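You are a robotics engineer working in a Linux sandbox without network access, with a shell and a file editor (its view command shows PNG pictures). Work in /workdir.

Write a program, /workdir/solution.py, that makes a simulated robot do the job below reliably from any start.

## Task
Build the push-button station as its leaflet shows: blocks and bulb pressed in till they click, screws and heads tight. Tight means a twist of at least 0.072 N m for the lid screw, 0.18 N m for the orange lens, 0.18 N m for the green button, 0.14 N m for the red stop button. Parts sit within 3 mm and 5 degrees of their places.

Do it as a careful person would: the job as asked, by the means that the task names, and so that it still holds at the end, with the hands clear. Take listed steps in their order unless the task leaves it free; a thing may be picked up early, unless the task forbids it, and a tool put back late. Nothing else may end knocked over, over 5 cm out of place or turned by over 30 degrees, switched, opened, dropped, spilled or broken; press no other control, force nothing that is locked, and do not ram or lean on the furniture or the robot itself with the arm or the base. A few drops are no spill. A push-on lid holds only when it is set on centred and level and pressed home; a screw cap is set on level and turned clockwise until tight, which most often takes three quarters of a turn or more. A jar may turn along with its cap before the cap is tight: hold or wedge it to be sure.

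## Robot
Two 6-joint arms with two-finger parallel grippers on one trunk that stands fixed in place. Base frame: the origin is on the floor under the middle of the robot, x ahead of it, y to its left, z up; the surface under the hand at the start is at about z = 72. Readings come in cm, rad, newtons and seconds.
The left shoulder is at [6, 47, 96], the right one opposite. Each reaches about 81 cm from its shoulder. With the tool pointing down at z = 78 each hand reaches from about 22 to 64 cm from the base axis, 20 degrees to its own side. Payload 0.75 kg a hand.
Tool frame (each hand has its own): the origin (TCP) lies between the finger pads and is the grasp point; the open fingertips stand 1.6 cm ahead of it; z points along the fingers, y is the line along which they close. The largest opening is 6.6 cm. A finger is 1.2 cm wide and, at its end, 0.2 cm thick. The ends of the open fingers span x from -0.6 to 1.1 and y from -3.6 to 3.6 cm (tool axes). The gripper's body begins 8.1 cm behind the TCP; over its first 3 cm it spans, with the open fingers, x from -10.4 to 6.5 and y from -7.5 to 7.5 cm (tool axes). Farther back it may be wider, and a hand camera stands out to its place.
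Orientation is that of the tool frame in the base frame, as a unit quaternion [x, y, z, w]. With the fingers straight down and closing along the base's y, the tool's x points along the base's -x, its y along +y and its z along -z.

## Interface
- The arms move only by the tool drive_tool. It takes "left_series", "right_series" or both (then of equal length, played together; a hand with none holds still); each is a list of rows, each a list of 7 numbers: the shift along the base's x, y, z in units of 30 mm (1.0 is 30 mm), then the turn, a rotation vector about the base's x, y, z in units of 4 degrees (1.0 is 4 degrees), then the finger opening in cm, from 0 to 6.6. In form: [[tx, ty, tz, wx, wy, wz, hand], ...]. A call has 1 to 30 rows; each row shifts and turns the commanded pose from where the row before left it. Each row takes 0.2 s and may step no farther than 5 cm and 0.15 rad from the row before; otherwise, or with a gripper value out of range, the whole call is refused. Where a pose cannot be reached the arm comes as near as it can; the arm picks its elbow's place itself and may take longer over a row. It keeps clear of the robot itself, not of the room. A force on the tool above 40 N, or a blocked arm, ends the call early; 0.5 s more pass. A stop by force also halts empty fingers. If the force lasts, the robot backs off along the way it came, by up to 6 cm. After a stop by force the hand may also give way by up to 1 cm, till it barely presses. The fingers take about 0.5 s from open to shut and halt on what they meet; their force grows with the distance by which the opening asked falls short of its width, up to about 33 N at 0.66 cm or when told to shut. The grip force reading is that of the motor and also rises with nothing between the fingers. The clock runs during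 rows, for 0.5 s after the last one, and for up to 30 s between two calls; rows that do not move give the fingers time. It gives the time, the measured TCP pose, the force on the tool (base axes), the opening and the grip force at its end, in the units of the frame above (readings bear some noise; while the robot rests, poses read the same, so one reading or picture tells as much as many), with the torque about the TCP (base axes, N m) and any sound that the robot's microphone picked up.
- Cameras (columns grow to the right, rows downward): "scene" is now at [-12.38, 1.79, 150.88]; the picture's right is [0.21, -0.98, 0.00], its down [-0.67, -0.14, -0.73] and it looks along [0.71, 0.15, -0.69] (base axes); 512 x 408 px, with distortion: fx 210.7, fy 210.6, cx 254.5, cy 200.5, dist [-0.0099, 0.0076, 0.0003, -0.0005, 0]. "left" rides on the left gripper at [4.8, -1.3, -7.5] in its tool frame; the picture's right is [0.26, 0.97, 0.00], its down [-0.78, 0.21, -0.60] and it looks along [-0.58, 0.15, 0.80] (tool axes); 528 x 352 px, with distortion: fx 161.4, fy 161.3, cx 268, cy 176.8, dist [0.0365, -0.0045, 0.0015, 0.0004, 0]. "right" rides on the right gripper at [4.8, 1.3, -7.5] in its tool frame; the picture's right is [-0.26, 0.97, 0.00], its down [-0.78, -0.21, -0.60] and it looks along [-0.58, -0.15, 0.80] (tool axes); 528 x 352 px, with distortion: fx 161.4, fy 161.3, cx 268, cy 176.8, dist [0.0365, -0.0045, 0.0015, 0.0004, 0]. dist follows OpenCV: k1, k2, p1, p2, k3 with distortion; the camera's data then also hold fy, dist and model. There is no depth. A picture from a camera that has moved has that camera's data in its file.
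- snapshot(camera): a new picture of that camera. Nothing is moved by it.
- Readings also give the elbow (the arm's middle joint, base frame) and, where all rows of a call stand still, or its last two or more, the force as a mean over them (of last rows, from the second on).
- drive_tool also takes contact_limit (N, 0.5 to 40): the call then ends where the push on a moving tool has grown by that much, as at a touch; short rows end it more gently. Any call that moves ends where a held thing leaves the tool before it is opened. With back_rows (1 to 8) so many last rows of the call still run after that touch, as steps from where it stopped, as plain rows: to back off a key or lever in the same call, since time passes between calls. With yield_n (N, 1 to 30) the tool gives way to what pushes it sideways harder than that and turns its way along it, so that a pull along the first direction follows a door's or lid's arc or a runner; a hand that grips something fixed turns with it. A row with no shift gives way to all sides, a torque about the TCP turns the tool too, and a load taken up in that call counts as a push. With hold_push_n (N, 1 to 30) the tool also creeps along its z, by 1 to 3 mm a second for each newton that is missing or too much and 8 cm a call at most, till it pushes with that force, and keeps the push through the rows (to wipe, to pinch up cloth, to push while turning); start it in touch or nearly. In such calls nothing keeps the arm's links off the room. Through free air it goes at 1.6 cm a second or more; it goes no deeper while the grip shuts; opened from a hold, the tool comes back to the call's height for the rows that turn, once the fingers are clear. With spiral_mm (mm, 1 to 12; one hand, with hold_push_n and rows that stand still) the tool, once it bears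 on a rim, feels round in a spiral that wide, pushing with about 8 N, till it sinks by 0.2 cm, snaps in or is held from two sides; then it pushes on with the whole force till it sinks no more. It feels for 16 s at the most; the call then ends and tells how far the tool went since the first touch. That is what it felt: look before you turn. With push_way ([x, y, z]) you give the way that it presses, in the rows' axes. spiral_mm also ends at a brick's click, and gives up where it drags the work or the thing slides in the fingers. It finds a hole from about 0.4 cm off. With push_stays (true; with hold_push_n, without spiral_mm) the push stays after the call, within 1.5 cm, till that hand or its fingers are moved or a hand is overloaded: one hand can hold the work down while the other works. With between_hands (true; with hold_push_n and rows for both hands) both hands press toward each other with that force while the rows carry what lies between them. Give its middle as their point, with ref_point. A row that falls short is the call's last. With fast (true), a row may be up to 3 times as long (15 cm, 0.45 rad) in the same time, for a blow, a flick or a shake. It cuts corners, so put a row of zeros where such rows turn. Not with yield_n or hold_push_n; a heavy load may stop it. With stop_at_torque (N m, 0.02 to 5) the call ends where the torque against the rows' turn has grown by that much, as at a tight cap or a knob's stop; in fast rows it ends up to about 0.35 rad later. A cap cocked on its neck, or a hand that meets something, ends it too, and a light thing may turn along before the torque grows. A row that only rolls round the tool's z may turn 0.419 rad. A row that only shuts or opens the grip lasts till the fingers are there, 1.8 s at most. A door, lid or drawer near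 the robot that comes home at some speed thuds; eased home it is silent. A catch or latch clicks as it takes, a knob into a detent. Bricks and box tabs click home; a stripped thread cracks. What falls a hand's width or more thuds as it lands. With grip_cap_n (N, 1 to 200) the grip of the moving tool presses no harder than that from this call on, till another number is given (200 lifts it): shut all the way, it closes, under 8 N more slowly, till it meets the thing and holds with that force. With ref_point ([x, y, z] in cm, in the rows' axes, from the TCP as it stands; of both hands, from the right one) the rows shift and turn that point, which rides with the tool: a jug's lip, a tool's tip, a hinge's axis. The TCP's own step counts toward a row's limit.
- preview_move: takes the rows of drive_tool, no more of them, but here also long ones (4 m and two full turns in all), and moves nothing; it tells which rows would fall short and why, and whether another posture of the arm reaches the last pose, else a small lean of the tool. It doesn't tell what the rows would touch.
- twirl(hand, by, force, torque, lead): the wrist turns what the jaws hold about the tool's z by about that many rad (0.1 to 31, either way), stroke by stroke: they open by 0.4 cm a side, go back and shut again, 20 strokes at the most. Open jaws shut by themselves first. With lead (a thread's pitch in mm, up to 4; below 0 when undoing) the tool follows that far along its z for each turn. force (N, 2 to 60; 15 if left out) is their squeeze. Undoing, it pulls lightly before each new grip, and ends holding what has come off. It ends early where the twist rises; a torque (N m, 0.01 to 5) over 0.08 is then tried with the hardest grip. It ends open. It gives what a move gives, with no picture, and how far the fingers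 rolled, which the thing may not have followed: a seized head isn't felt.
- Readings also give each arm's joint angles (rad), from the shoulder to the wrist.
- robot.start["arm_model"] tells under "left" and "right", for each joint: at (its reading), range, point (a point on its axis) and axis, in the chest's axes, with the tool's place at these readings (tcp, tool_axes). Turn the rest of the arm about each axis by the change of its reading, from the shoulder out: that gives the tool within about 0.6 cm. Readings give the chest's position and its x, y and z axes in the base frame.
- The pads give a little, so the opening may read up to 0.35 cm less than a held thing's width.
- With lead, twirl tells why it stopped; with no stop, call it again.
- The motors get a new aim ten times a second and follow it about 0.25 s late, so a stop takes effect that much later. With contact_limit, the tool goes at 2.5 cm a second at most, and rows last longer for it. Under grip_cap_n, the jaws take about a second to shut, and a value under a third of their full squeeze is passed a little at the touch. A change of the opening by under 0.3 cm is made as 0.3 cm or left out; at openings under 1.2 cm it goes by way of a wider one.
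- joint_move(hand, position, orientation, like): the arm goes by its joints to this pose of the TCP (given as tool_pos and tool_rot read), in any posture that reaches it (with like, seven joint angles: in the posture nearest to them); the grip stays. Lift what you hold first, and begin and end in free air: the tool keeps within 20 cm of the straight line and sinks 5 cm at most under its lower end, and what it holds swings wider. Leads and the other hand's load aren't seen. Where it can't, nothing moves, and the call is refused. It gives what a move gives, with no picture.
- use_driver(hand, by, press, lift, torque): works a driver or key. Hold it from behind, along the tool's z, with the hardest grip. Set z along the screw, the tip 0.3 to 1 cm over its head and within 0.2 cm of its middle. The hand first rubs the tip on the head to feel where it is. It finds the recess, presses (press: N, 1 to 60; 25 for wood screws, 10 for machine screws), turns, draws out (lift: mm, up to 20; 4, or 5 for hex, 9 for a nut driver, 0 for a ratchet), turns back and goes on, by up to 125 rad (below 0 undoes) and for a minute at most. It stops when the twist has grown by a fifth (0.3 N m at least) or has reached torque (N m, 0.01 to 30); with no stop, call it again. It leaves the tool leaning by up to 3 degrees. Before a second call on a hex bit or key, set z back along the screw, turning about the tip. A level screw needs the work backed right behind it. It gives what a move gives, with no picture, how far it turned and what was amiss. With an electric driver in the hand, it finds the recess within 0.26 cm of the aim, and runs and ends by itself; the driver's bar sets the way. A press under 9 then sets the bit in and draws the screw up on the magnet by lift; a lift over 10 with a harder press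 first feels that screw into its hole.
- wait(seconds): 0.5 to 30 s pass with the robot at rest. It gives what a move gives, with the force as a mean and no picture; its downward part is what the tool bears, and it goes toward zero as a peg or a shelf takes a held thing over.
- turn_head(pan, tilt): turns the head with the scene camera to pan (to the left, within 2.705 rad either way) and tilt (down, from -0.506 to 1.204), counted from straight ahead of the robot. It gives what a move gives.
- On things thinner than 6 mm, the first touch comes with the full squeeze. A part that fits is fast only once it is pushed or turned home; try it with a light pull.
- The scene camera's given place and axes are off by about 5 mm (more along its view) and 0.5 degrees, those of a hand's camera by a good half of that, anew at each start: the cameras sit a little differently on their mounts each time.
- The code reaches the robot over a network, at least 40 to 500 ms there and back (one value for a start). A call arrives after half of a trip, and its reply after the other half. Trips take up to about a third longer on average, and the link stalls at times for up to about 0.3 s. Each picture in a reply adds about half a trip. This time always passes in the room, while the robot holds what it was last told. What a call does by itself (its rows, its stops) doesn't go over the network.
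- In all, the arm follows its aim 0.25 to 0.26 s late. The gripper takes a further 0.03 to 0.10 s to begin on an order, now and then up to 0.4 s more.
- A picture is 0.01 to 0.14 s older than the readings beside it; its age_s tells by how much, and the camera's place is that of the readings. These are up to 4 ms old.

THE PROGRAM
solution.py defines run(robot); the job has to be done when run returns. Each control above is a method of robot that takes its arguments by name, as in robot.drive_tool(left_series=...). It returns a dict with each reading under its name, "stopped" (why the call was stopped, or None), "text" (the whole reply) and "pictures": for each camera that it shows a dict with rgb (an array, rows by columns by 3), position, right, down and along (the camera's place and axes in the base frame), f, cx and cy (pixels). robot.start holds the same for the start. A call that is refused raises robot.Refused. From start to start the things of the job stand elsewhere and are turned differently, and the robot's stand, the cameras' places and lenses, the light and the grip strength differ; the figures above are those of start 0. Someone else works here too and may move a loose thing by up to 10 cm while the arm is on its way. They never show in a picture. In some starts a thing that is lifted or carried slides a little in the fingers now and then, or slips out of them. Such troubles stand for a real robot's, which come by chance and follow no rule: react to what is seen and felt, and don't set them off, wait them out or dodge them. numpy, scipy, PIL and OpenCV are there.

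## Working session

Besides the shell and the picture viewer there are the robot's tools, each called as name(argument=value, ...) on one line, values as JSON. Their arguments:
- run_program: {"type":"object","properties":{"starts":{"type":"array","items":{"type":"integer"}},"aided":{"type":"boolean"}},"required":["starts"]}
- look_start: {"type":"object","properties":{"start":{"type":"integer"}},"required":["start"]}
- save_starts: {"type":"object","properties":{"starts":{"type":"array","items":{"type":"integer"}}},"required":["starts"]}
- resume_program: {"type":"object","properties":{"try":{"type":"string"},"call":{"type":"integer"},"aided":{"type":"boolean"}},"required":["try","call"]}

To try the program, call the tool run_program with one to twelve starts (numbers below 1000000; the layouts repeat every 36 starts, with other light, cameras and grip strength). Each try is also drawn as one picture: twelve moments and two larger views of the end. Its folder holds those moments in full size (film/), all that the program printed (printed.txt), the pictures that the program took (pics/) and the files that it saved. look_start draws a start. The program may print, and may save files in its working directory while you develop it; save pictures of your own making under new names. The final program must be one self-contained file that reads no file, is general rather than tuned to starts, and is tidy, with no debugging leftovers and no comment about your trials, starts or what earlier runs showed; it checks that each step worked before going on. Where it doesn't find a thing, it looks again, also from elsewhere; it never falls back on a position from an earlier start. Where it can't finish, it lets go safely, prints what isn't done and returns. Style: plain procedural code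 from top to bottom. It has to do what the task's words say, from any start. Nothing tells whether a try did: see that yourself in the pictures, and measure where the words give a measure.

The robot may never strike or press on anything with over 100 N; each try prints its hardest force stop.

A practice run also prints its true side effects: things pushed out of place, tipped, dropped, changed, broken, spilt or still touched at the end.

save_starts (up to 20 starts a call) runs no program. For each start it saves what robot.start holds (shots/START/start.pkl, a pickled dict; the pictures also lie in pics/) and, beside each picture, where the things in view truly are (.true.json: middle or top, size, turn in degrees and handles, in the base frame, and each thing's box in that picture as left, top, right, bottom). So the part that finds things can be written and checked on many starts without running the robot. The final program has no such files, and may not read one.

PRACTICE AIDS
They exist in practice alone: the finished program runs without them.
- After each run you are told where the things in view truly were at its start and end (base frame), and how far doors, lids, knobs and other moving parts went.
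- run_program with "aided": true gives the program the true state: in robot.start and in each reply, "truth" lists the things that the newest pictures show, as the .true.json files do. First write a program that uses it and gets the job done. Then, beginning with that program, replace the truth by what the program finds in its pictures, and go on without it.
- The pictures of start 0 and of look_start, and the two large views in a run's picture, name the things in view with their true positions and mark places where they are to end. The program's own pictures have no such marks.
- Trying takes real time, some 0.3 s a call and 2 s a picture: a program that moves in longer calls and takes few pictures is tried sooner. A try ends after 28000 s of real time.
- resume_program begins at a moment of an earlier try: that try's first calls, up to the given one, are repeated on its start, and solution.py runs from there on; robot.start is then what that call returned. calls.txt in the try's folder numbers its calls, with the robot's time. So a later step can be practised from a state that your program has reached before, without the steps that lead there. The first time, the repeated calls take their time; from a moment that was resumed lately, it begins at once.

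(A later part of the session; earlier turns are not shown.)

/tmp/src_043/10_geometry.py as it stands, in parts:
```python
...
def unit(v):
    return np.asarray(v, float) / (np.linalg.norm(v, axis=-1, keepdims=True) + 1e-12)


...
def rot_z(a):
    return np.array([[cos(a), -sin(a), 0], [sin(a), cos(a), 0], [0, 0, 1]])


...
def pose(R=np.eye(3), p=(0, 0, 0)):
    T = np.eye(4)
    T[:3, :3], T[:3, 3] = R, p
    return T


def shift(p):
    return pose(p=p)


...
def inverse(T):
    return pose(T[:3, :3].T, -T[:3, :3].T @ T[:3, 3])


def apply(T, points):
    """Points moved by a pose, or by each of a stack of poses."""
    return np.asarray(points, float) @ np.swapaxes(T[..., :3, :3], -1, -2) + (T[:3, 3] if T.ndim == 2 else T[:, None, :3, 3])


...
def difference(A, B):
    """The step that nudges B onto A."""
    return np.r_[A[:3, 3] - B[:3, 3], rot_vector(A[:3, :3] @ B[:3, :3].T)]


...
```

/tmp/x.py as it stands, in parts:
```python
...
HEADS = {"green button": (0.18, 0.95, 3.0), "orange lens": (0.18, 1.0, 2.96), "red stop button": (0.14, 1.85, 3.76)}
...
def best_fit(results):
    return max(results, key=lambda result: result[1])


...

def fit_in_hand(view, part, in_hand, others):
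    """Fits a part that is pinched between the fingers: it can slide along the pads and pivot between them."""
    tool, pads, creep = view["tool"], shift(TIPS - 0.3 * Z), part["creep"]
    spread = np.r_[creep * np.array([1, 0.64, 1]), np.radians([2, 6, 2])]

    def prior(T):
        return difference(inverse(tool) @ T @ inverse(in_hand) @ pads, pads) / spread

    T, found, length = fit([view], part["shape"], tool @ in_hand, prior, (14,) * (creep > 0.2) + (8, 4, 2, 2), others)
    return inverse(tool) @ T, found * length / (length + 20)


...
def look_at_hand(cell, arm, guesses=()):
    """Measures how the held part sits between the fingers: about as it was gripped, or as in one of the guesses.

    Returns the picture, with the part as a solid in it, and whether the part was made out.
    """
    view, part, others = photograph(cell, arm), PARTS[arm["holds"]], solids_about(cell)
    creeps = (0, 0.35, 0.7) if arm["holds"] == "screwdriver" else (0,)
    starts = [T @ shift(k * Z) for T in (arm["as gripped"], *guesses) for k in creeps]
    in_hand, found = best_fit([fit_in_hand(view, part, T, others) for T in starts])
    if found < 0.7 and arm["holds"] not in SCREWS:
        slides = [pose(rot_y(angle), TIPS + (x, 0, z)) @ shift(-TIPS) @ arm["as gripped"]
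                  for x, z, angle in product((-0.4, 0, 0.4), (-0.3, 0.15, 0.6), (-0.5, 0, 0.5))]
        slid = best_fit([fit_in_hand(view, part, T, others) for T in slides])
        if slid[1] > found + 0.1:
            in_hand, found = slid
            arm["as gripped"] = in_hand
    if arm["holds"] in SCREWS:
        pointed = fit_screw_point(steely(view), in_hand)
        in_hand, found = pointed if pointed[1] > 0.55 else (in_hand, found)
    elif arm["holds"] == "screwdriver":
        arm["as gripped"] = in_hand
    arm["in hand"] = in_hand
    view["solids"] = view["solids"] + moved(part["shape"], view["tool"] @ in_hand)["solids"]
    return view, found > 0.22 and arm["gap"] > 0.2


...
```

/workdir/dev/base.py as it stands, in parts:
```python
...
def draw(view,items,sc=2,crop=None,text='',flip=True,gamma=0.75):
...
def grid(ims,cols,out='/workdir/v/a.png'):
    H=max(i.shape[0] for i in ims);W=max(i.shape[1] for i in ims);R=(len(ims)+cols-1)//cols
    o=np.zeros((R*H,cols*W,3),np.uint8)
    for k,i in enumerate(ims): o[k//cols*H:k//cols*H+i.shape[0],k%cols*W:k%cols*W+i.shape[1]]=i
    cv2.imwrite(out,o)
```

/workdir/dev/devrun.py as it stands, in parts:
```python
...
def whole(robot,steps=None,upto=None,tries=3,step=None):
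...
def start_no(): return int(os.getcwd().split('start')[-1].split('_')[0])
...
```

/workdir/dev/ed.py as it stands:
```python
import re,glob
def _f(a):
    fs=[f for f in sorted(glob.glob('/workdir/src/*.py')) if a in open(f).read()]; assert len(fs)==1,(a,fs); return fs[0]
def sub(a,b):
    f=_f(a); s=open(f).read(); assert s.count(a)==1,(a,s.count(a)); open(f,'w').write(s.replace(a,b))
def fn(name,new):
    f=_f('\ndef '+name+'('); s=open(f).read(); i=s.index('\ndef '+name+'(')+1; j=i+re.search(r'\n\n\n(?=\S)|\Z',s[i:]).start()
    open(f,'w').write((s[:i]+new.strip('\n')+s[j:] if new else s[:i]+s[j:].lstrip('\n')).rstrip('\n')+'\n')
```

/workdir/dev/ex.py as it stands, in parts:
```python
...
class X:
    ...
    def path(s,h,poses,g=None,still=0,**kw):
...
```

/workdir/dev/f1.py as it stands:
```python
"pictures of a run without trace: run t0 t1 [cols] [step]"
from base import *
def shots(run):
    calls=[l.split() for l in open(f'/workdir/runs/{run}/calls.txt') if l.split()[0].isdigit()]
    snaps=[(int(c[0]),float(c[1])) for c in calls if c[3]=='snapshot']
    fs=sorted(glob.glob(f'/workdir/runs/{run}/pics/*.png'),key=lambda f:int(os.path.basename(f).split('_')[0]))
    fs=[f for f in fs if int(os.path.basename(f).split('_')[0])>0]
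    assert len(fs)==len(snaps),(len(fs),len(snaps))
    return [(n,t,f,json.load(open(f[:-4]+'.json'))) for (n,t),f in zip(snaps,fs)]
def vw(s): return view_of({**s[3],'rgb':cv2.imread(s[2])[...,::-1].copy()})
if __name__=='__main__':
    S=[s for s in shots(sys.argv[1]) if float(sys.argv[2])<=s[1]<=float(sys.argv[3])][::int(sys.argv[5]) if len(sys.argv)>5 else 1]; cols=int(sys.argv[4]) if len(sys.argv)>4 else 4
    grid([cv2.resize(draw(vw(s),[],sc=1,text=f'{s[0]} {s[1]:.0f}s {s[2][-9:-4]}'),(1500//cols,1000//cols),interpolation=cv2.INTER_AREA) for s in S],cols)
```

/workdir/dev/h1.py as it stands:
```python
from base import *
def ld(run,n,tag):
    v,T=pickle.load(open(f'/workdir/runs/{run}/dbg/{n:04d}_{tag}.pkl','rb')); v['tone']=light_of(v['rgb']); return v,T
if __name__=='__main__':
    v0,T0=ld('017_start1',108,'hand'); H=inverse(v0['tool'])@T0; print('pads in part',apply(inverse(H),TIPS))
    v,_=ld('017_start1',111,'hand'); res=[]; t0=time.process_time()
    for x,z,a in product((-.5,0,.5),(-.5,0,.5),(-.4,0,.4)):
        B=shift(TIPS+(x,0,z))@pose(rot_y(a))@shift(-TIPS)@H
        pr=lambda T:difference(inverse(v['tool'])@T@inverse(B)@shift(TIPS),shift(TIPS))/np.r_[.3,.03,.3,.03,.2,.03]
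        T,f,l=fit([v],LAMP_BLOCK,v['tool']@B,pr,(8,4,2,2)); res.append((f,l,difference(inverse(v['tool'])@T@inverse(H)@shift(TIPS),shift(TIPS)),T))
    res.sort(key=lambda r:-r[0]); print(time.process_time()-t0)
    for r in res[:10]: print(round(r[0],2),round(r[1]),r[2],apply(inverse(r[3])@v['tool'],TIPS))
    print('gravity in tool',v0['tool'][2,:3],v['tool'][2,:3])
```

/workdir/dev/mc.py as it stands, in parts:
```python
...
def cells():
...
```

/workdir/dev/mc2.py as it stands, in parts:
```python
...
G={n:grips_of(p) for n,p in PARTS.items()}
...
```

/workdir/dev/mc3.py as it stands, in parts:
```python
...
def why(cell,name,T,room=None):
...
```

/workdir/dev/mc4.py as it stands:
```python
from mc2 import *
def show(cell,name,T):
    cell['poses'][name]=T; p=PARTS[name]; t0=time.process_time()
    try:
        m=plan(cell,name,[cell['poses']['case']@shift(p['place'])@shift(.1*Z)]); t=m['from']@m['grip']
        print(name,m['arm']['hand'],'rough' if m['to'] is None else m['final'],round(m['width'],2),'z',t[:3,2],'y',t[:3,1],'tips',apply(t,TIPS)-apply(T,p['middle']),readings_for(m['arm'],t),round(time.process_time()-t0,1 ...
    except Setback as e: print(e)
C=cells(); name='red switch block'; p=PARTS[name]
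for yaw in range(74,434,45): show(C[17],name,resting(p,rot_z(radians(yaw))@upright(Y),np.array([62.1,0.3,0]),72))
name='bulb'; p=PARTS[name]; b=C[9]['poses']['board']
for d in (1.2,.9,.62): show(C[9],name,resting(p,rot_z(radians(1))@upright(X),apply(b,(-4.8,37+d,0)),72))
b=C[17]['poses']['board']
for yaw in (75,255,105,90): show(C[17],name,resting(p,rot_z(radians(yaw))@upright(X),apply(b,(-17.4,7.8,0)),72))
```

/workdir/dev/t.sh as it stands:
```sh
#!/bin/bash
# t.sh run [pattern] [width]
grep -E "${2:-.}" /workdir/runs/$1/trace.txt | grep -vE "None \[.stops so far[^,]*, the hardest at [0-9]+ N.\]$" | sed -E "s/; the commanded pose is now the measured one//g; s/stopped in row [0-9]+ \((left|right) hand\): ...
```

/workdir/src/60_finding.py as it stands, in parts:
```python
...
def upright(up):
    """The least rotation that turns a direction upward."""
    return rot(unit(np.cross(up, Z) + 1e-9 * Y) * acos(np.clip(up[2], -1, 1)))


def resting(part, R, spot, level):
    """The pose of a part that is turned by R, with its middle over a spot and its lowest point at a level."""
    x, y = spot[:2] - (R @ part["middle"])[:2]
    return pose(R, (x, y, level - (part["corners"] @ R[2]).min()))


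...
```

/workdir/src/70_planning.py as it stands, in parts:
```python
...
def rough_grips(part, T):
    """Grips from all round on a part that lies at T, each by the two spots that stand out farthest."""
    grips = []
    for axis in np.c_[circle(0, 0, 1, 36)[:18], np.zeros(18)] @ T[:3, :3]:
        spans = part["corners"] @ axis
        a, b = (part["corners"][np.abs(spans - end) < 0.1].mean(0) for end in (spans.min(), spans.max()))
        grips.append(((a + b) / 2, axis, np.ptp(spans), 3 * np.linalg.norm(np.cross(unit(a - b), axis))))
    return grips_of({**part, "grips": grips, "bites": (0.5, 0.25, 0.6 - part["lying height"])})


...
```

```bash
cd /workdir/dev; python - <<'EOF'
from ed import *
sub('''        grips.append(((a + b) / 2, axis, np.ptp(spans), 3 * np.linalg.norm(np.cross(unit(a - b), axis))))
''','''        skew = np.linalg.norm(np.cross(unit(a - b), axis))
        grips += [((a + b) / 2 + aside * np.cross(axis, T[2, :3]), axis, np.ptp(spans), 3 * skew + abs(aside))
                  for aside in (-0.35, 0, 0.35)]
''')
EOF
python mc4.py
```

```text
red switch block left False 4.24 z [ 0.537 -0.547 -0.643] y [ 0.713  0.701 -0.   ] tips [-0.638  0.073 -0.18 ] [ 0.668  1.2    0.881  0.39   0.24  -0.512] 2.4
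red switch block right rough 4.3 z [ 0.492  0.587 -0.643] y [-0.766  0.643  0.   ] tips [-0.904 -0.62   0.244] [ 0.668  1.184  0.897  0.687  0.224 -0.872] 3.8
red switch block left rough 4.35 z [ 0.492 -0.587 -0.643] y [0.766 0.643 0.   ] tips [-0.846  0.281  0.244] [ 0.645  1.186  0.895  0.644  0.288 -0.823] 3.8
red switch block right rough 3.82 z [ 0.663  0.383 -0.643] y [-0.5    0.866 -0.   ] tips [-0.555 -0.32   0.244] [ 0.769  1.207  0.847 -0.689  0.256  0.758] 3.9
red switch block right rough 4.34 z [ 0.492  0.587 -0.643] y [-0.766  0.643 -0.   ] tips [-0.632 -1.26   0.244] [ 0.656  1.176  0.913  0.733  0.224 -0.925] 3.8
red switch block left rough 4.36 z [ 0.663 -0.383 -0.643] y [ 0.5    0.866 -0.   ] tips [-0.639  0.845  0.244] [ 0.736  1.177  0.916 -0.749  0.278  0.82 ] 3.9
there is no way to take the red switch block
red switch block left False 4.24 z [ 0.653 -0.4   -0.643] y [ 0.522  0.853 -0.   ] tips [-0.215  0.605 -0.18 ] [ 0.726  1.205  0.872 -0.634  0.272  0.683] 2.2
bulb left rough 2.57 z [ 0. -0. -1.] y [ 1.  0. -0.] tips [ 0.   0.  -0.5] [ 0.157  0.431  2.263 -0.055  0.457 -1.411] 1.6
bulb left rough 2.57 z [ 0. -0. -1.] y [ 1.  0. -0.] tips [ 0.   0.  -0.5] [ 0.167  0.432  2.262 -0.055  0.458 -1.401] 1.6
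bulb left rough 2.57 z [ 0. -0. -1.] y [ 1.  0. -0.] tips [ 0.    0.35 -0.5 ] [ 0.165  0.432  2.262 -0.055  0.458 -1.403] 1.6
there is no way to take the bulb
there is no way to take the bulb
there is no way to take the bulb
there is no way to take the bulb
```

```bash
cd /workdir/dev; python - <<'EOF'
from mc3 import *
C=cells(); name='bulb'; p=PARTS[name]; cell=C[17]; b=cell['poses']['board']
T=resting(p,rot_z(radians(75))@upright(X),apply(b,(-17.4,7.8,0)),72); print(apply(T,p['middle']))
for n in SNAPS[:3]: cell['poses'].pop(n)
G[name]=rough_grips(p,T); why(cell,name,T)
from f1 import *
S=shots('043_start46')[-3:]
grid([draw(vw(s),[({**box((-20,19),(-62,62),(72,83.4),.5),'solids':[]},pose())],sc=1) for s in S],3)
EOF
```

```text
[23.882  2.499 72.6  ]
left 9720 6248
   [20.    2.68  0.49  2.32  2.33  1.32 36.88 -4.98 78.1 ]
   [20.    2.68  0.49  1.07  2.04  1.34 19.38 10.02 84.47]
   [20.    2.68  0.49  2.32  2.33  1.32 36.88  4.02 78.1 ]
   [20.    2.68  0.49  1.07  2.04  1.34 19.38 10.02 84.47]
   [30.    2.68  0.41  1.22  1.22  1.22 33.7  -4.98 77.96]
   [30.    2.68  0.41  1.22  1.22  1.22 33.7  -4.98 77.96]
right 9720 5400
   [20.    2.68  0.49  2.32  2.33  1.   36.88 -4.98 78.1 ]
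   [20.    2.68  0.49  1.07  2.04  1.03 19.38 10.02 84.47]
   [20.    2.68  0.49  2.32  2.33  1.   36.88  4.02 78.1 ]
   [20.    2.68  0.49  1.07  2.04  1.03 19.38 10.02 84.47]
   [30.    2.68  0.41  1.22  1.22  0.88 33.7  -4.98 77.96]
   [30.    2.68  0.41  1.22  1.22  0.88 33.7  -4.98 77.96]
```

View /workdir/v/a.png

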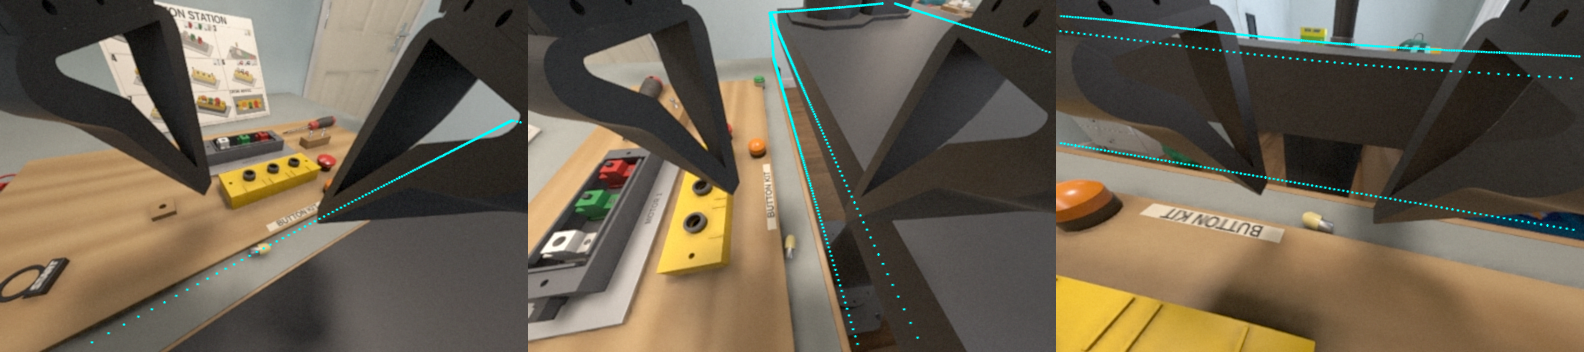

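```bash
cd /workdir/dev; ./t.sh 041_start2 . 140 | awk '/CHECKPOINT fit the orange/,/CHECKPOINT tighten the orange/' | grep -v station
```

```text
[1385 2398s] CHECKPOINT fit the orange lens cpu 80 real 2788
[1391 2412s] inspect orange lens .633 [33.917 -27.756 74.218]
[1391 2412s] PLAN orange lens right True .037 2.96 [-.124 -.122 -.985] [-.08 -.154 -.985]
[1393 2416s] hover .815 [.058 .024 -.064 .002 -.006 .001]
[1400 2425s] grip 2.82 2.96 [-.067 -.086 -.061 .004 -.001 .01]
[1402 2426s] hand .69 [.012 -.038 .022 .008 .021 .003] 2.82
[1404 2429s] hand .655 [-.127 -.006 -.043 .019 -.191 .005] 2.82
[1406 2432s] hand .675 [.147 .002 -.027 -.017 .187 -.004] 2.82
[1408 2434s] hand .67 [-.16 -.009 .018 .013 -.193 .003] 2.82
[1410 2436s] hand .713 [.154 .017 -.044 -.023 .197 -.005] 2.82
[1410 2436s] SETBACK the orange lens has slid in the fingers
[1412 2438s] hand .714 [-.002 -.007 .003 .007 -.003 .] 2.82
[1430 2463s] inspect orange lens .615 [41.306 -22.854 74.201]
[1430 2463s] PLAN orange lens right True .0 2.96 [. . -1.] [. . -1.]
[1432 2466s] hover .738 [.054 -.011 -.052 -.003 -.004 -.005]
[1439 2476s] grip 2.88 2.96 [.002 -.051 -.081 .007 -.007 .009]
[1441 2478s] hand .711 [-. -.027 .049 .004 .007 .] 2.88
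[1443 2480s] hand .665 [. .002 -.017 -.002 -.004 -.001] 2.88
[1445 2483s] hand .653 [.014 .006 -.016 -.003 .011 .] 2.88
[1448 2490s] aligned orange lens 0 [-.037 -.036 1.059 .007 -.003 -.]
[1451 2493s] lower .553 [-.021 -.072 .247 .007 -.003 .001] [1. .4 3.9]
[1455 2495s] hand .636 [-.03 -.003 .029 -.008 .008 -.002] 2.88
[1455 2495s] settled orange lens [.05 .019 .244 . .002 -.005] [-1. -1.9 6.7]
[1464 2510s] check orange lens .689 [.017 -.012 .29 -.012 .007 .003]
[1464 2510s] CHECKPOINT tighten the orange lens cpu 86 real 2928
```

```bash
cd /workdir/dev; cat > q9.py <<'EOF'
from h1 import *
import re
def fih(view,part,in_hand,sd,reaches):
    tool,pads=view['tool'],shift(TIPS-.3*Z); spread=np.r_[.11*np.array([1,.64,1]),np.radians([2,sd,2])]
    T,f,l=fit([view],part['shape'],tool@in_hand,lambda T:difference(inverse(tool)@T@inverse(in_hand)@pads,pads)/spread,reaches)
    return inverse(tool)@T,f*l/(l+20)
rows={}
for run in sorted(glob.glob('/workdir/runs/04[01]_start*')):
    run=os.path.basename(run); name=None; first=None
    for l in open(f'/workdir/runs/{run}/trace.txt'):
        m=re.match(r'\[(\d+) \d+s\] (\w+) (.*)',l)
        if not m: continue
        if m[2]=='PLAN': name=next((h for h in HEADS if m[3].startswith(h)),None); first=None
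        if m[2]=='drivergrip': name=None
        if m[2]=='hand' and name:
            v,T=ld(run,int(m[1]),'hand'); H=inverse(v['tool'])@T
            if first is None: first=H; continue
            r=[difference(H,first)[[0,4]]]
            out=[fih(v,PARTS[name],first,*a) for a in ((6,(8,4,2,2)),(2,(8,4,2,2)),(6,(3,2,2)))]
            rows.setdefault(name,[]).append([*r[0]]+[x for H,f in out for x in (*difference(H,first)[[0,4]],f)])
            if abs(r[0][1])>.09: print(run,m[1],name,np.round(rows[name][-1],2))
for n,r in rows.items(): r=np.array(r); print(n,len(r),np.sqrt((r**2).mean(0)))
EOF
python q9.py
```

```text
040_start19 1457 red stop button [-0.2  -0.09 -0.2  -0.09  0.72 -0.18 -0.08  0.71 -0.2  -0.09  0.72]
040_start24 1352 orange lens [ 0.13  0.12  0.13  0.12  0.74 -0.02 -0.01  0.73  0.13  0.12  0.76]
040_start24 1354 orange lens [0.13 0.11 0.12 0.11 0.68 0.1  0.09 0.68 0.12 0.11 0.68]
040_start24 1362 orange lens [ 0.14  0.12  0.13  0.12  0.67 -0.04 -0.02  0.58 -0.06 -0.05  0.61]
041_start0 1281 green button [-0.17 -0.15 -0.18 -0.16  0.52  0.01  0.01  0.58  0.01  0.01  0.57]
041_start0 1294 green button [-0.2  -0.17 -0.19 -0.16  0.61  0.02  0.01  0.59  0.02  0.    0.58]
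041_start0 1296 green button [-0.22 -0.18 -0.2  -0.17  0.6  -0.01 -0.01  0.57 -0.02 -0.03  0.56]
041_start0 1302 green button [-0.19 -0.2  -0.06 -0.09  0.66  0.02 -0.04  0.64  0.01 -0.04  0.64]
041_start0 1552 orange lens [-0.2  -0.15 -0.17 -0.12  0.72 -0.17 -0.11  0.69 -0.21 -0.15  0.72]
041_start12 1402 orange lens [-0.27 -0.22 -0.27 -0.22  0.69  0.04  0.02  0.7   0.04  0.02  0.7 ]
041_start12 1410 orange lens [-0.25 -0.16  0.02 -0.01  0.76  0.02 -0.01  0.76  0.02 -0.01  0.77]
041_start12 1412 orange lens [-0.24 -0.16 -0.07 -0.07  0.74 -0.04 -0.04  0.73 -0.07 -0.07  0.74]
041_start12 1421 orange lens [-0.2  -0.18 -0.17 -0.23  0.75  0.2   0.04  0.66 -0.06 -0.15  0.65]
041_start16 1481 red stop button [-0.21 -0.09 -0.2  -0.09  0.71 -0.17 -0.07  0.66 -0.21 -0.09  0.71]
041_start18 1259 green button [-0.25 -0.22 -0.19 -0.16  0.6   0.02  0.    0.61  0.01 -0.    0.61]
041_start18 1266 green button [-0.27 -0.21  0.01 -0.01  0.58  0.01 -0.01  0.59  0.01 -0.01  0.59]
041_start18 1268 green button [-0.28 -0.22 -0.05 -0.08  0.58  0.01 -0.01  0.59  0.   -0.02  0.6 ]
041_start18 1276 green button [ 0.01 -0.23  0.04 -0.21  0.83  0.09 -0.17  0.84  0.18  0.15  0.34]
041_start18 1387 orange lens [-0.26 -0.19  0.04  0.03  0.69  0.04  0.02  0.69  0.04  0.03  0.7 ]
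041_start18 1396 orange lens [-0.19 -0.19 -0.17 -0.18  0.76 -0.07 -0.09  0.72 -0.09 -0.12  0.75]
041_start18 1398 orange lens [-0.19 -0.18 -0.19 -0.19  0.75 -0.05 -0.09  0.65 -0.19 -0.18  0.75]
041_start18 1408 orange lens [-0.27 -0.25 -0.24 -0.23  0.77  0.13  0.04  0.56 -0.24 -0.23  0.77]
041_start2 1404 orange lens [-0.24 -0.19 -0.22 -0.17  0.66  0.01 -0.    0.68  0.01 -0.    0.68]
041_start2 1408 orange lens [-0.26 -0.2  -0.25 -0.2   0.67  0.01 -0.    0.67  0.01 -0.    0.67]
041_start25 1299 green button [-0.23 -0.15 -0.23 -0.14  0.56 -0.21 -0.13  0.56 -0.23 -0.14  0.56]
041_start25 1308 green button [-0.21 -0.17 -0.17 -0.15  0.62 -0.12 -0.11  0.6  -0.17 -0.15  0.62]
041_start25 1310 green button [-0.24 -0.17 -0.23 -0.17  0.6  -0.16 -0.11  0.57 -0.23 -0.17  0.6 ]
041_start25 1320 green button [-0.12 -0.16 -0.11 -0.15  0.84 -0.07 -0.13  0.81 -0.11 -0.15  0.84]
041_start25 1419 orange lens [-0.29 -0.22 -0.29 -0.22  0.63 -0.    0.    0.63  0.01  0.01  0.62]
041_start30 1260 green button [ 0.01 -0.09  0.   -0.09  0.62  0.01 -0.01  0.62  0.   -0.01  0.63]
041_start4 1374 red stop button [-0.24 -0.09 -0.21 -0.08  0.69 -0.09 -0.03  0.67 -0.21 -0.08  0.68]
041_start4 1382 red stop button [-0.26 -0.11 -0.23 -0.1   0.66  0.05  0.01  0.67 -0.24 -0.1   0.66]
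041_start4 1384 red stop button [-0.26 -0.1  -0.21 -0.09  0.61 -0.07 -0.03  0.59 -0.2  -0.08  0.61]
041_start4 1391 red stop button [-0.26 -0.1  -0.22 -0.09  0.67 -0.16 -0.06  0.66 -0.23 -0.09  0.68]
red stop button 62 [0.125 0.055 0.123 0.053 0.711 0.091 0.038 0.704 0.123 0.053 0.711]
orange lens 66 [0.107 0.087 0.096 0.083 0.706 0.044 0.028 0.696 0.058 0.055 0.704]
green button 62 [0.1   0.088 0.084 0.074 0.649 0.05  0.043 0.648 0.062 0.05  0.642]
```

```bash
cd /workdir/dev; python - <<'EOF'
from ed import *
sub('def fit_in_hand(view, part, in_hand, others):','def fit_in_hand(view, part, in_hand, others, pivot_sd):')
sub('np.radians([2, 6, 2])]','np.radians([2, pivot_sd, 2])]')
sub('''best_fit([fit_in_hand(view, part, T, others) for T in starts])''','''best_fit([fit_in_hand(view, part, T, others, 2 if arm["holds"] in HEADS else 6) for T in starts])''')
sub('''fit_in_hand(view, part, T, others) for T in slides''','''fit_in_hand(view, part, T, others, 6) for T in slides''')
EOF
python build.py /tmp/x.py
cat > ../solution.py <<'EOF'
import sys; sys.path.insert(0,'/workdir/dev')
from devrun import *
def run(robot):
    whole(robot,upto={53:4,39:5,47:4}.get(start_no()),tries=5)
EOF
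```

```text
unused globals []
2210 lines; longest 137
```

run_program(starts=[44,46,53,45,37,39,56,68,47], aided=true)

```text
start 44: the program ran to its end; ended at 1046 s after 463 calls; force stops 0; side effects: none; picture: runs/046_start44/film.png
truly, at the start (base frame, cm): station lid middle [33.8, 5.0, 74.8], turned -90.0 degrees; white legend plate middle [49.6, 41.8, 73.3], turned 98.0 degrees; black legend plate middle [30.0, 23.5, 73.3], turned -87.0 degrees; red legend plate middle [42.6, 35.5, 73.3], turned -90.0 degrees; white lamp block middle [30.4, 35.4, 73.8], turned 24.0 degrees; green switch block middle [57.6, 22.5, 73.8], turned -1.0 degrees; red switch block middle [59.1, 13.0, 73.4], turned 10.0 degrees; pilot bulb middle [36.5, 43.2, 72.6], turned 91.0 degrees; lid screw middle [42.3, -11.8, 74.9], turned -90.0 degrees; lid screw middle [42.3, -16.2, 74.9], turned -90.0 degrees; orange lens middle [30.6, -18.5, 74.2], turned 149.0 degrees; green button middle [34.2, -8.5, 73.8], turned 113.0 degrees; red stop button middle [27.1, -24.5, 74.3], turned 75.0 degrees; red screwdriver middle [50.3, -19.5, 74.4], turned 90.0 degrees; button kit board middle [41.3, 5.0, 73.6], turned -90.0 degrees; station case middle [45.3, 5.0, 74.8], turned -90.0 degrees
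truly, at the end (base frame, cm): station lid middle [33.8, 5.0, 74.8], turned -90.0 degrees; white legend plate middle [49.6, 41.8, 73.3], turned 98.0 degrees; black legend plate middle [30.0, 23.5, 73.3], turned -88.0 degrees; red legend plate middle [42.6, 35.5, 73.3], turned -90.0 degrees; white lamp block middle [45.3, 9.6, 75.7], turned 90.0 degrees; green switch block middle [45.3, 6.5, 75.3], turned -90.0 degrees; red switch block middle [59.1, 13.0, 73.4], turned 10.0 degrees; lid screw middle [42.3, -11.8, 74.9], turned -90.0 degrees; lid screw middle [42.3, -16.2, 74.9], turned -90.0 degrees; orange lens middle [30.6, -18.5, 74.2], turned 149.0 degrees; green button middle [34.2, -8.5, 73.8], turned 113.0 degrees; red stop button middle [27.1, -24.5, 74.3], turned 75.0 degrees; red screwdriver middle [50.3, -19.5, 74.4], turned 90.0 degrees
FAILED fit the green switch block

start 46: the program ran to its end; ended at 2965 s after 1602 calls; force stops 0; side effects: none; picture: runs/046_start46/film.png
truly, at the start (base frame, cm): station lid middle [33.8, -5.0, 74.8], turned -90.0 degrees; white legend plate middle [44.2, 37.5, 72.4], turned -13.0 degrees; black legend plate middle [31.5, 24.1, 73.3], turned -19.0 degrees; red legend plate middle [52.9, 33.7, 72.4], turned -101.0 degrees; white lamp block middle [34.7, 9.3, 73.8], turned -83.0 degrees; green switch block middle [59.5, 13.8, 72.9], turned 87.0 degrees; red switch block middle [54.1, 16.7, 73.8], turned -55.0 degrees; pilot bulb middle [27.5, -6.6, 73.5], turned -33.0 degrees; lid screw middle [42.3, -21.8, 74.9], turned -90.0 degrees; lid screw middle [42.3, -26.2, 74.9], turned -90.0 degrees; orange lens middle [27.0, -13.4, 74.2], turned -86.0 degrees; green button middle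 [25.4, -38.7, 73.8], turned -125.0 degrees; red stop button middle [33.1, -18.0, 74.3], turned 84.0 degrees; button kit board middle [41.3, -5.0, 73.6], turned -90.0 degrees; station case middle [45.3, -5.0, 74.8], turned -90.0 degrees; red screwdriver middle [50.3, -29.5, 74.4], turned 90.0 degrees
truly, at the end (base frame, cm): station lid middle [45.8, -5.3, 78.3], turned -92.0 degrees; white legend plate middle [45.3, -0.7, 79.7], turned -92.0 degrees; black legend plate middle [45.2, -5.3, 79.7], turned -93.0 degrees; red legend plate middle [45.0, -10.0, 79.7], turned -91.0 degrees; lid screw middle [45.5, -13.2, 77.7], turned -96.0 degrees; lid screw middle [46.1, 2.4, 77.7], turned -103.0 degrees; orange lens middle [46.0, -0.7, 80.8], turned -33.0 degrees; green button middle [45.8, -5.3, 80.4], turned -131.0 degrees; red stop button middle [45.7, -9.9, 81.0], turned 44.0 degrees; red screwdriver middle [50.3, -29.6, 74.4], turned 90.0 degrees

start 53: the program ran to its end; ended at 627 s after 334 calls; force stops 0; side effects: none; picture: runs/046_start53/film.png
truly, at the start (base frame, cm): station lid middle [33.8, -5.0, 74.8], turned -90.0 degrees; white legend plate middle [40.8, 36.0, 72.4], turned -14.0 degrees; black legend plate middle [29.4, 7.7, 73.3], turned -61.0 degrees; red legend plate middle [55.6, 36.4, 72.4], turned -17.0 degrees; white lamp block middle [26.1, 2.3, 73.8], turned -87.0 degrees; green switch block middle [56.3, 15.3, 73.8], turned 18.0 degrees; red switch block middle [59.1, 5.2, 73.5], turned 0.0 degrees; pilot bulb middle [46.1, 8.6, 73.5], turned -45.0 degrees; lid screw middle [42.3, -21.8, 74.9], turned -90.0 degrees; lid screw middle [42.3, -26.2, 74.9], turned -90.0 degrees; orange lens middle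 [27.1, -39.1, 74.2], turned 180.0 degrees; green button middle [25.2, -19.5, 73.8], turned 171.0 degrees; red stop button middle [27.3, -31.6, 74.3], turned 133.0 degrees; station case middle [45.3, -5.0, 74.8], turned -90.0 degrees; button kit board middle [41.3, -5.0, 73.6], turned -90.0 degrees; red screwdriver middle [50.3, -29.5, 74.4], turned 90.0 degrees
truly, at the end (base frame, cm): station lid middle [33.8, -5.0, 74.8], turned -90.0 degrees; white legend plate middle [40.8, 36.0, 72.4], turned -14.0 degrees; black legend plate middle [29.4, 7.7, 73.3], turned -61.0 degrees; red legend plate middle [55.6, 36.4, 72.4], turned -17.0 degrees; white lamp block middle [45.3, -0.4, 75.7], turned 90.0 degrees; green switch block middle [45.3, -5.0, 75.9], turned 90.0 degrees; red switch block middle [45.3, -9.6, 75.9], turned 89.0 degrees; pilot bulb middle [45.2, -0.3, 77.7], turned 86.0 degrees; lid screw middle [42.3, -21.8, 74.9], turned -90.0 degrees; lid screw middle [42.3, -26.2, 74.9], turned -90.0 degrees; orange lens middle [27.1, -39.1, 74.2], turned 180.0 degrees; green button middle [25.2, -19.5, 73.8], turned 171.0 degrees; red stop button middle [27.3, -31.6, 74.3], turned 133.0 degrees; red screwdriver middle [50.3, -29.5, 74.4], turned 90.0 degrees

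start 45: the program crashed; ended at 560 s after 261 calls; force stops 0; side effects: none; picture: runs/046_start45/film.png
truly, at the start (base frame, cm): station lid middle [33.4, 1.3, 74.8], turned -85.0 degrees; white legend plate middle [45.5, 43.1, 73.1], turned -166.0 degrees; black legend plate middle [27.8, 28.2, 73.3], turned -12.0 degrees; red legend plate middle [42.6, 35.5, 73.3], turned -90.0 degrees; white lamp block middle [34.1, 15.8, 73.8], turned -73.0 degrees; green switch block middle [59.8, 34.4, 73.3], turned 0.0 degrees; red switch block middle [56.5, 14.6, 73.8], turned 4.0 degrees; pilot bulb middle [26.5, 1.7, 73.5], turned 20.0 degrees; lid screw middle [42.3, -11.8, 74.9], turned -90.0 degrees; lid screw middle [42.3, -16.2, 74.9], turned -90.0 degrees; orange lens middle [25.9, -9.7, 74.2], turned 83.0 degrees; green button middle [26.4, -19.1, 73.8], turned -26.0 degrees; red stop button middle [33.8, -12.0, 74.3], turned -90.0 degrees; station case middle [45.3, 5.0, 74.8], turned -90.0 degrees; button kit board middle [41.3, 5.0, 73.6], turned -90.0 degrees; red screwdriver middle [50.3, -19.5, 74.4], turned 90.0 degrees
truly, at the end (base frame, cm): station lid middle [33.4, 1.3, 74.8], turned -85.0 degrees; white legend plate middle [45.5, 43.1, 73.1], turned -166.0 degrees; black legend plate middle [27.8, 28.2, 73.3], turned -12.0 degrees; red legend plate middle [42.7, 35.5, 73.3], turned -90.0 degrees; pilot bulb middle [26.5, 1.7, 73.5], turned 20.0 degrees; lid screw middle [42.3, -11.8, 74.9], turned -90.0 degrees; lid screw middle [42.3, -16.2, 74.9], turned -90.0 degrees; orange lens middle [25.9, -9.7, 74.2], turned 83.0 degrees; green button middle [26.4, -19.1, 73.8], turned -26.0 degrees; red stop button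 middle [33.8, -12.0, 74.3], turned -90.0 degrees; button kit board middle [41.3, 5.0, 73.6], turned -90.0 degrees; station case middle [45.3, 5.0, 74.8], turned -90.0 degrees; red screwdriver middle [50.3, -19.5, 74.4], turned 90.0 degrees
Traceback (most recent call last):
  File "solution.py", line 4, in run
    whole(robot,upto={53:4,39:5,47:4}.get(start_no()),tries=5)
    ~~~~~^^^^^^^^^^^^^^^^^^^^^^^^^^^^^^^^^^^^^^^^^^^^^^^^^^^^^
  File "/workdir/dev/devrun.py", line 55, in whole
    if not attempt(cell,*a,tries=tries): print('FAILED',w); debug('FAILED',cell,w); break
           ~~~~~~~^^^^^^^^^^^^^^^^^^^^^
  File "/workdir/src/90_run.py", line 43, in attempt
    action(cell, *arguments)
    ~~~~~~^^^^^^^^^^^^^^^^^^
  File "/workdir/src/85_fitting.py", line 166, in install
    arm, goal = fetch(cell, name, [case @ place @ above])
                ~~~~~^^^^^^^^^^^^^^^^^^^^^^^^^^^^^^^^^^^^
  File "/workdir/src/85_fitting.py", line 147, in fetch
    debug("PLAN", cell, name, move["arm"]["hand"], move["final"], move["width"], (move["from"] @ move["grip"])[:3, 2], (move["to"] @ move["grip"])[:3, 2])
                                                                                                                        ~~~~~~~~~~~^~~~~~~~~~~~~~
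ValueError: matmul: Input operand 0 does not have enough dimensions (has 0, gufunc core with signature (n?,k),(k,m?)->(n?,m?) requires 1)

start 37: the program ran to its end; ended at 2412 s after 1242 calls; force stops 0; side effects: pb board is still touched; pb driver is still touched; picture: runs/046_start37/film.png
truly, at the start (base frame, cm): station lid middle [33.8, -5.0, 74.8], turned -90.0 degrees; white legend plate middle [53.7, 28.5, 73.3], turned -169.0 degrees; black legend plate middle [30.7, 21.3, 73.3], turned 160.0 degrees; red legend plate middle [42.4, 36.7, 72.4], turned -80.0 degrees; white lamp block middle [31.5, 10.6, 73.8], turned 9.0 degrees; green switch block middle [56.1, -3.7, 73.8], turned -89.0 degrees; red switch block middle [60.7, 13.4, 72.9], turned 4.0 degrees; pilot bulb middle [36.4, 21.8, 73.5], turned 48.0 degrees; lid screw middle [42.3, -21.8, 74.9], turned -90.0 degrees; lid screw middle [42.3, -26.2, 74.9], turned -90.0 degrees; orange lens middle [33.4, -17.1, 74.2], turned -105.0 degrees; green button middle [24.9, -34.8, 73.8], turned 138.0 degrees; red stop button middle [29.3, -23.5, 74.3], turned 25.0 degrees; station case middle [45.3, -5.0, 74.8], turned -90.0 degrees; button kit board middle [41.3, -5.0, 73.6], turned -90.0 degrees; red screwdriver middle [50.3, -29.5, 74.4], turned 90.0 degrees
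truly, at the end (base frame, cm): station lid middle [32.7, -10.9, 78.3], turned -89.0 degrees; white legend plate middle [53.6, 28.4, 73.3], turned -169.0 degrees; black legend plate middle [30.7, 21.2, 73.3], turned 160.0 degrees; red legend plate middle [42.4, 36.7, 72.4], turned -80.0 degrees; lid screw middle [32.8, -18.6, 77.7], turned -72.0 degrees; lid screw middle [32.5, -3.0, 77.7], turned -49.0 degrees; orange lens middle [33.9, -28.9, 74.2], turned -135.0 degrees; green button middle [24.9, -34.9, 73.8], turned 138.0 degrees; red stop button middle [39.8, -34.1, 74.3], turned -6.0 degrees; red screwdriver middle [50.5, -29.5, 75.6], turned 89.0 degrees; station case middle [32.7, -10.8, 74.8], turned -89.0 degrees; button kit board middle [41.3, -5.1, 73.6], turned -90.0 degrees; button station leaflet middle [71.2, -11.9, 85.3], turned -89.0 degrees
FAILED tighten the screws

start 39: the program ran to its end; ended at 804 s after 457 calls; force stops 0; side effects: none; picture: runs/046_start39/film.png
truly, at the start (base frame, cm): station lid middle [34.1, 10.1, 74.8], turned -64.0 degrees; white legend plate middle [48.8, 44.6, 72.4], turned -4.0 degrees; black legend plate middle [47.6, 29.0, 73.3], turned -90.0 degrees; red legend plate middle [47.6, 35.5, 73.3], turned -90.0 degrees; white lamp block middle [36.2, 24.6, 73.8], turned -65.0 degrees; green switch block middle [58.8, 10.0, 73.8], turned 33.0 degrees; red switch block middle [59.8, 16.7, 73.8], turned 81.0 degrees; pilot bulb middle [46.4, 19.4, 73.5], turned 88.0 degrees; lid screw middle [47.3, -11.8, 74.9], turned -90.0 degrees; lid screw middle [47.3, -16.2, 74.9], turned -90.0 degrees; orange lens middle [33.1, -20.5, 74.2], turned -170.0 degrees; green button middle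 [29.1, -6.8, 73.5], turned -95.0 degrees; red stop button middle [30.5, -14.3, 74.3], turned 127.0 degrees; station case middle [50.3, 5.0, 74.8], turned -90.0 degrees; button kit board middle [46.3, 5.0, 73.6], turned -90.0 degrees; red screwdriver middle [55.3, -19.5, 74.4], turned 90.0 degrees
truly, at the end (base frame, cm): station lid middle [50.2, 5.0, 78.3], turned -90.0 degrees; white legend plate middle [48.8, 44.6, 72.4], turned -4.0 degrees; black legend plate middle [47.6, 29.0, 73.3], turned -90.0 degrees; red legend plate middle [47.6, 35.5, 73.3], turned -90.0 degrees; white lamp block middle [50.2, 9.7, 75.7], turned 90.0 degrees; red switch block middle [50.2, 0.5, 75.9], turned 89.0 degrees; pilot bulb middle [50.2, 9.7, 77.7], turned 76.0 degrees; lid screw middle [47.3, -11.8, 74.9], turned -90.0 degrees; lid screw middle [47.3, -16.2, 74.9], turned -90.0 degrees; orange lens middle [33.1, -20.5, 74.2], turned -170.0 degrees; green button middle [29.1, -6.8, 73.5], turned -95.0 degrees; red stop button middle [30.5, -14.3, 74.3], turned 127.0 degrees; red screwdriver middle [55.3, -19.5, 74.4], turned 90.0 degrees

start 56: the program ran to its end; ended at 3136 s after 1790 calls; force stops 0; side effects: none; picture: runs/046_start56/film.png
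truly, at the start (base frame, cm): station lid middle [33.8, 0.0, 74.8], turned -90.0 degrees; white legend plate middle [54.7, 40.2, 72.4], turned -5.0 degrees; black legend plate middle [29.9, 27.9, 73.3], turned 55.0 degrees; red legend plate middle [44.1, 39.4, 72.4], turned 118.0 degrees; white lamp block middle [28.7, 20.6, 73.8], turned -67.0 degrees; green switch block middle [51.8, 15.0, 73.8], turned -155.0 degrees; red switch block middle [56.8, 13.5, 73.8], turned 0.0 degrees; pilot bulb middle [32.1, 34.0, 73.5], turned 3.0 degrees; lid screw middle [42.3, -16.8, 74.9], turned -90.0 degrees; lid screw middle [42.3, -21.2, 74.9], turned -90.0 degrees; orange lens middle [33.6, -14.9, 74.2], turned -8.0 degrees; green button middle [25.2, -14.9, 73.8], turned -178.0 degrees; red stop button middle [26.2, 9.0, 74.3], turned -151.0 degrees; station case middle [45.3, 0.0, 74.8], turned -90.0 degrees; button kit board middle [41.3, 0.0, 73.6], turned -90.0 degrees; red screwdriver middle [50.3, -24.5, 74.4], turned 90.0 degrees
truly, at the end (base frame, cm): station lid middle [45.2, 0.0, 78.3], turned -91.0 degrees; white legend plate middle [44.5, 4.6, 79.7], turned -90.0 degrees; black legend plate middle [44.5, 0.1, 79.7], turned -90.0 degrees; red legend plate middle [44.4, -4.5, 79.7], turned -92.0 degrees; lid screw middle [45.1, -7.8, 77.7], turned -105.0 degrees; lid screw middle [45.3, 7.8, 77.7], turned -77.0 degrees; orange lens middle [45.2, 4.6, 80.8], turned 20.0 degrees; green button middle [45.2, 0.0, 80.4], turned 168.0 degrees; red stop button middle [45.1, -4.6, 81.0], turned -130.0 degrees; red screwdriver middle [50.4, -24.6, 74.4], turned 90.0 degrees

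start 68: the program ran to its end; ended at 2396 s after 1285 calls; force stops 0; side effects: none; picture: runs/046_start68/film.png
truly, at the start (base frame, cm): station lid middle [34.0, 0.5, 74.8], turned 85.0 degrees; white legend plate middle [40.3, 45.7, 72.4], turned 62.0 degrees; black legend plate middle [25.1, 3.1, 73.3], turned 86.0 degrees; red legend plate middle [55.3, 46.1, 72.4], turned -43.0 degrees; white lamp block middle [38.9, 20.3, 73.8], turned -41.0 degrees; green switch block middle [57.7, 10.5, 73.8], turned 9.0 degrees; red switch block middle [59.3, 27.6, 73.4], turned 0.0 degrees; pilot bulb middle [26.5, 8.5, 73.5], turned -61.0 degrees; lid screw middle [42.3, -11.8, 74.9], turned -90.0 degrees; orange lens middle [25.5, -23.9, 74.2], turned -117.0 degrees; green button middle [39.7, -37.0, 72.9], turned 135.0 degrees; red stop button middle [27.7, -17.0, 74.3], turned 94.0 degrees; button kit board middle [41.3, 5.0, 73.6], turned -90.0 degrees; station case middle [45.3, 5.0, 74.8], turned -90.0 degrees; red screwdriver middle [50.3, -19.5, 74.4], turned 90.0 degrees
truly, at the end (base frame, cm): station lid middle [32.4, -10.4, 78.3], turned -88.0 degrees; white legend plate middle [40.3, 45.7, 72.4], turned 62.0 degrees; black legend plate middle [24.4, -7.3, 73.3], turned 92.0 degrees; red legend plate middle [55.3, 46.1, 72.4], turned -43.0 degrees; lid screw middle [42.4, -21.9, 74.9], turned -91.0 degrees; lid screw middle [42.4, -26.3, 74.9], turned -91.0 degrees; orange lens middle [35.8, -37.7, 74.2], turned -86.0 degrees; green button middle [39.8, -43.6, 72.9], turned 127.0 degrees; red stop button middle [41.8, -37.8, 74.3], turned 108.0 degrees; red screwdriver middle [50.4, -29.7, 74.4], turned 89.0 degrees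; station case middle [32.4, -10.4, 74.8], turned -88.0 degrees
FAILED set the right screw in

start 47: the program ran to its end; ended at 642 s after 298 calls; force stops 0; side effects: none; picture: runs/046_start47/film.png
truly, at the start (base frame, cm): station lid middle [38.8, 0.0, 74.8], turned -90.0 degrees; white legend plate middle [57.6, 38.2, 73.2], turned -149.0 degrees; black legend plate middle [31.8, 9.6, 73.3], turned -118.0 degrees; red legend plate middle [51.2, 40.4, 72.4], turned 27.0 degrees; white lamp block middle [37.2, 34.4, 73.8], turned 18.0 degrees; green switch block middle [66.0, 26.4, 72.9], turned -108.0 degrees; red switch block middle [59.0, 15.1, 73.8], turned 11.0 degrees; pilot bulb middle [41.4, 36.0, 73.5], turned -40.0 degrees; lid screw middle [47.3, -16.8, 74.9], turned -90.0 degrees; lid screw middle [47.3, -21.2, 74.9], turned -90.0 degrees; orange lens middle [46.4, -38.7, 73.8], turned -58.0 degrees; green button middle [32.9, -21.3, 73.8], turned -34.0 degrees; red stop button middle [30.1, 1.4, 74.3], turned -56.0 degrees; button kit board middle [46.3, 0.0, 73.6], turned -90.0 degrees; station case middle [50.3, 0.0, 74.8], turned -90.0 degrees
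truly, at the end (base frame, cm): station lid middle [38.8, 0.0, 74.8], turned -90.0 degrees; white legend plate middle [57.6, 38.2, 73.2], turned -149.0 degrees; black legend plate middle [31.8, 9.6, 73.3], turned -118.0 degrees; red legend plate middle [51.2, 40.4, 72.4], turned 27.0 degrees; white lamp block middle [50.0, 4.8, 75.7], turned 91.0 degrees; green switch block middle [50.1, 0.2, 75.9], turned 91.0 degrees; red switch block middle [50.1, -4.4, 75.9], turned 90.0 degrees; pilot bulb middle [50.0, 4.7, 77.7], turned 101.0 degrees; lid screw middle [47.3, -16.8, 74.9], turned -90.0 degrees; lid screw middle [47.3, -21.2, 74.9], turned -90.0 degrees; orange lens middle [46.4, -38.7, 73.8], turned -58.0 degrees; green button middle [32.9, -21.3, 73.8], turned -34.0 degrees; red stop button middle [30.1, 1.4, 74.3], turned -56.0 degrees; red screwdriver middle [55.3, -24.5, 74.4], turned 90.0 degrees
```

```bash
cd /workdir/dev; python - <<'EOF'
from ed import *
sub(''', (move["to"] @ move["grip"])[:3, 2])''',''', "rough" if move["to"] is None else (move["to"] @ move["grip"])[:3, 2])''')
EOF
./t.sh 046_start68 . 170 | awk '/CHECKPOINT clear/,0' | grep -v " hand \| hover \| grip "
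```

```text
[463 767s] CHECKPOINT clear the case's way cpu 38 real 736
[524 882s] survey .779
[524 882s] berth [-8.3 -15. .] ['red stop button', 'orange lens']
[530 900s] inspect red stop button .686 [28.414 -16.844 74.302]
[530 900s] PLAN red stop button right True 3.76 [-.001 . -1.] [-. . -1.]
[558 942s] inspect orange lens .541 [26.191 -23.75 74.189]
[558 942s] PLAN orange lens right True 2.96 [-.173 .003 -.985] [-.15 -.087 -.985]
[580 971s] CHECKPOINT pull the case near cpu 48 real 883
[583 979s] station .81 [-.052 -.061 -.019 -.003 .006 .001]
[598 994s] casegrip left .023 5.8 [-.009 -.176 -.984] [-.22 .246 -.012 -.002 .003 -.]
[598 994s] slide [-12.684 -.902 . . -. .019] [-2.61 3.41 2.76] -.04
[599 1000s] slide [-1.74 -.835 -. . -. -.056] [6.6 .1 -4.3] .022
[600 1002s] slide [-.321 -.048 -. . -. -.008] [5.5 .9 -6.5] .042
[604 1006s] station .823 [.408 .133 .009 -.002 -. .084]
[604 1006s] slid [.662 .04 .009 -.002 -. .084] [-.243 .105 . . . -.001]
[604 1006s] CHECKPOINT slide the case to the right cpu 48 real 942
[606 1008s] station .82 [-.01 .024 .01 -.001 -.001 .001]
[623 1026s] casegrip left .019 5.8 [.015 -.175 -.985] [-.249 .377 -.141 -.001 .007 .008]
[623 1026s] slide [-.302 -13.909 . . . -.087] [-1.37 1.7 .04] -.002
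[624 1033s] slide [-2.243 -1.778 . -. -. -.061] [-2.9 14.3 -.7] -.121
[625 1035s] slide [-.267 .288 . -. . -.002] [-.7 5.3 -4.7] -.071
[629 1039s] station .84 [.181 .294 -.022 -.002 .003 .049]
[629 1039s] slid [-.416 -.581 -.022 -.002 .003 .029] [.626 1.166 . . . -.012]
[629 1039s] CHECKPOINT set the right screw in cpu 49 real 1003
[636 1055s] inspect right screw 0 [43.027 -16.019 74.875]
[642 1067s] inspect right screw 0 [43.001 -11.642 75.9]
[703 1182s] survey .467
[709 1203s] inspect right screw .077 [67.765 19.76 72.319]
[709 1203s] SETBACK the right screw was not found
[717 1221s] inspect right screw .146 [67.765 19.76 72.319]
[778 1339s] survey .467
[784 1358s] inspect right screw .067 [43.19 -14.477 75.9]
[790 1371s] inspect right screw .066 [43.25 -10.077 75.9]
[796 1383s] inspect right screw 0 [26.885 -.054 73.565]
[796 1383s] SETBACK the right screw was not found
[859 1502s] survey .462
[865 1524s] inspect right screw .122 [67.643 19.932 72.462]
[872 1541s] inspect right screw .074 [43.235 -10.041 75.9]
[878 1554s] inspect right screw .072 [43.175 -14.44 75.9]
[939 1669s] survey .472
[945 1690s] inspect right screw .188 [65.651 19.642 72.462]
[952 1707s] inspect right screw .065 [43.194 -14.259 75.9]
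[958 1719s] inspect right screw .067 [43.253 -9.86 75.9]
[958 1719s] SETBACK there is no way to take the right screw
[1021 1840s] survey .47
[1027 1860s] inspect right screw 0 [26.903 .242 73.565]
[1034 1876s] inspect right screw .081 [43.209 -14.182 75.9]
[1040 1888s] inspect right screw .068 [43.268 -9.782 75.9]
[1101 2004s] survey .468
[1107 2024s] inspect right screw .066 [43.204 -14.05 75.9]
[1113 2036s] inspect right screw .068 [43.264 -9.651 75.9]
[1119 2049s] inspect right screw 0 [26.891 -.129 73.565]
[1119 2049s] SETBACK the right screw was not found
[1182 2168s] survey .469
[1188 2188s] inspect right screw .073 [43.2 -14.081 75.9]
[1194 2200s] inspect right screw .068 [43.258 -9.682 75.9]
[1201 2217s] inspect right screw 0 [26.89 .336 73.565]
[1262 2333s] survey .467
[1268 2353s] inspect right screw .079 [43.247 -9.58 75.9]
[1275 2369s] inspect right screw .156 [66.659 19.897 72.462]
[1282 2386s] inspect right screw .072 [43.186 -13.98 75.9]
[1282 2386s] SETBACK the right screw was not found
[1282 2386s] FAILED set the right screw in
[1285 2396s] CHECKPOINT end cpu 140 real 1920
```

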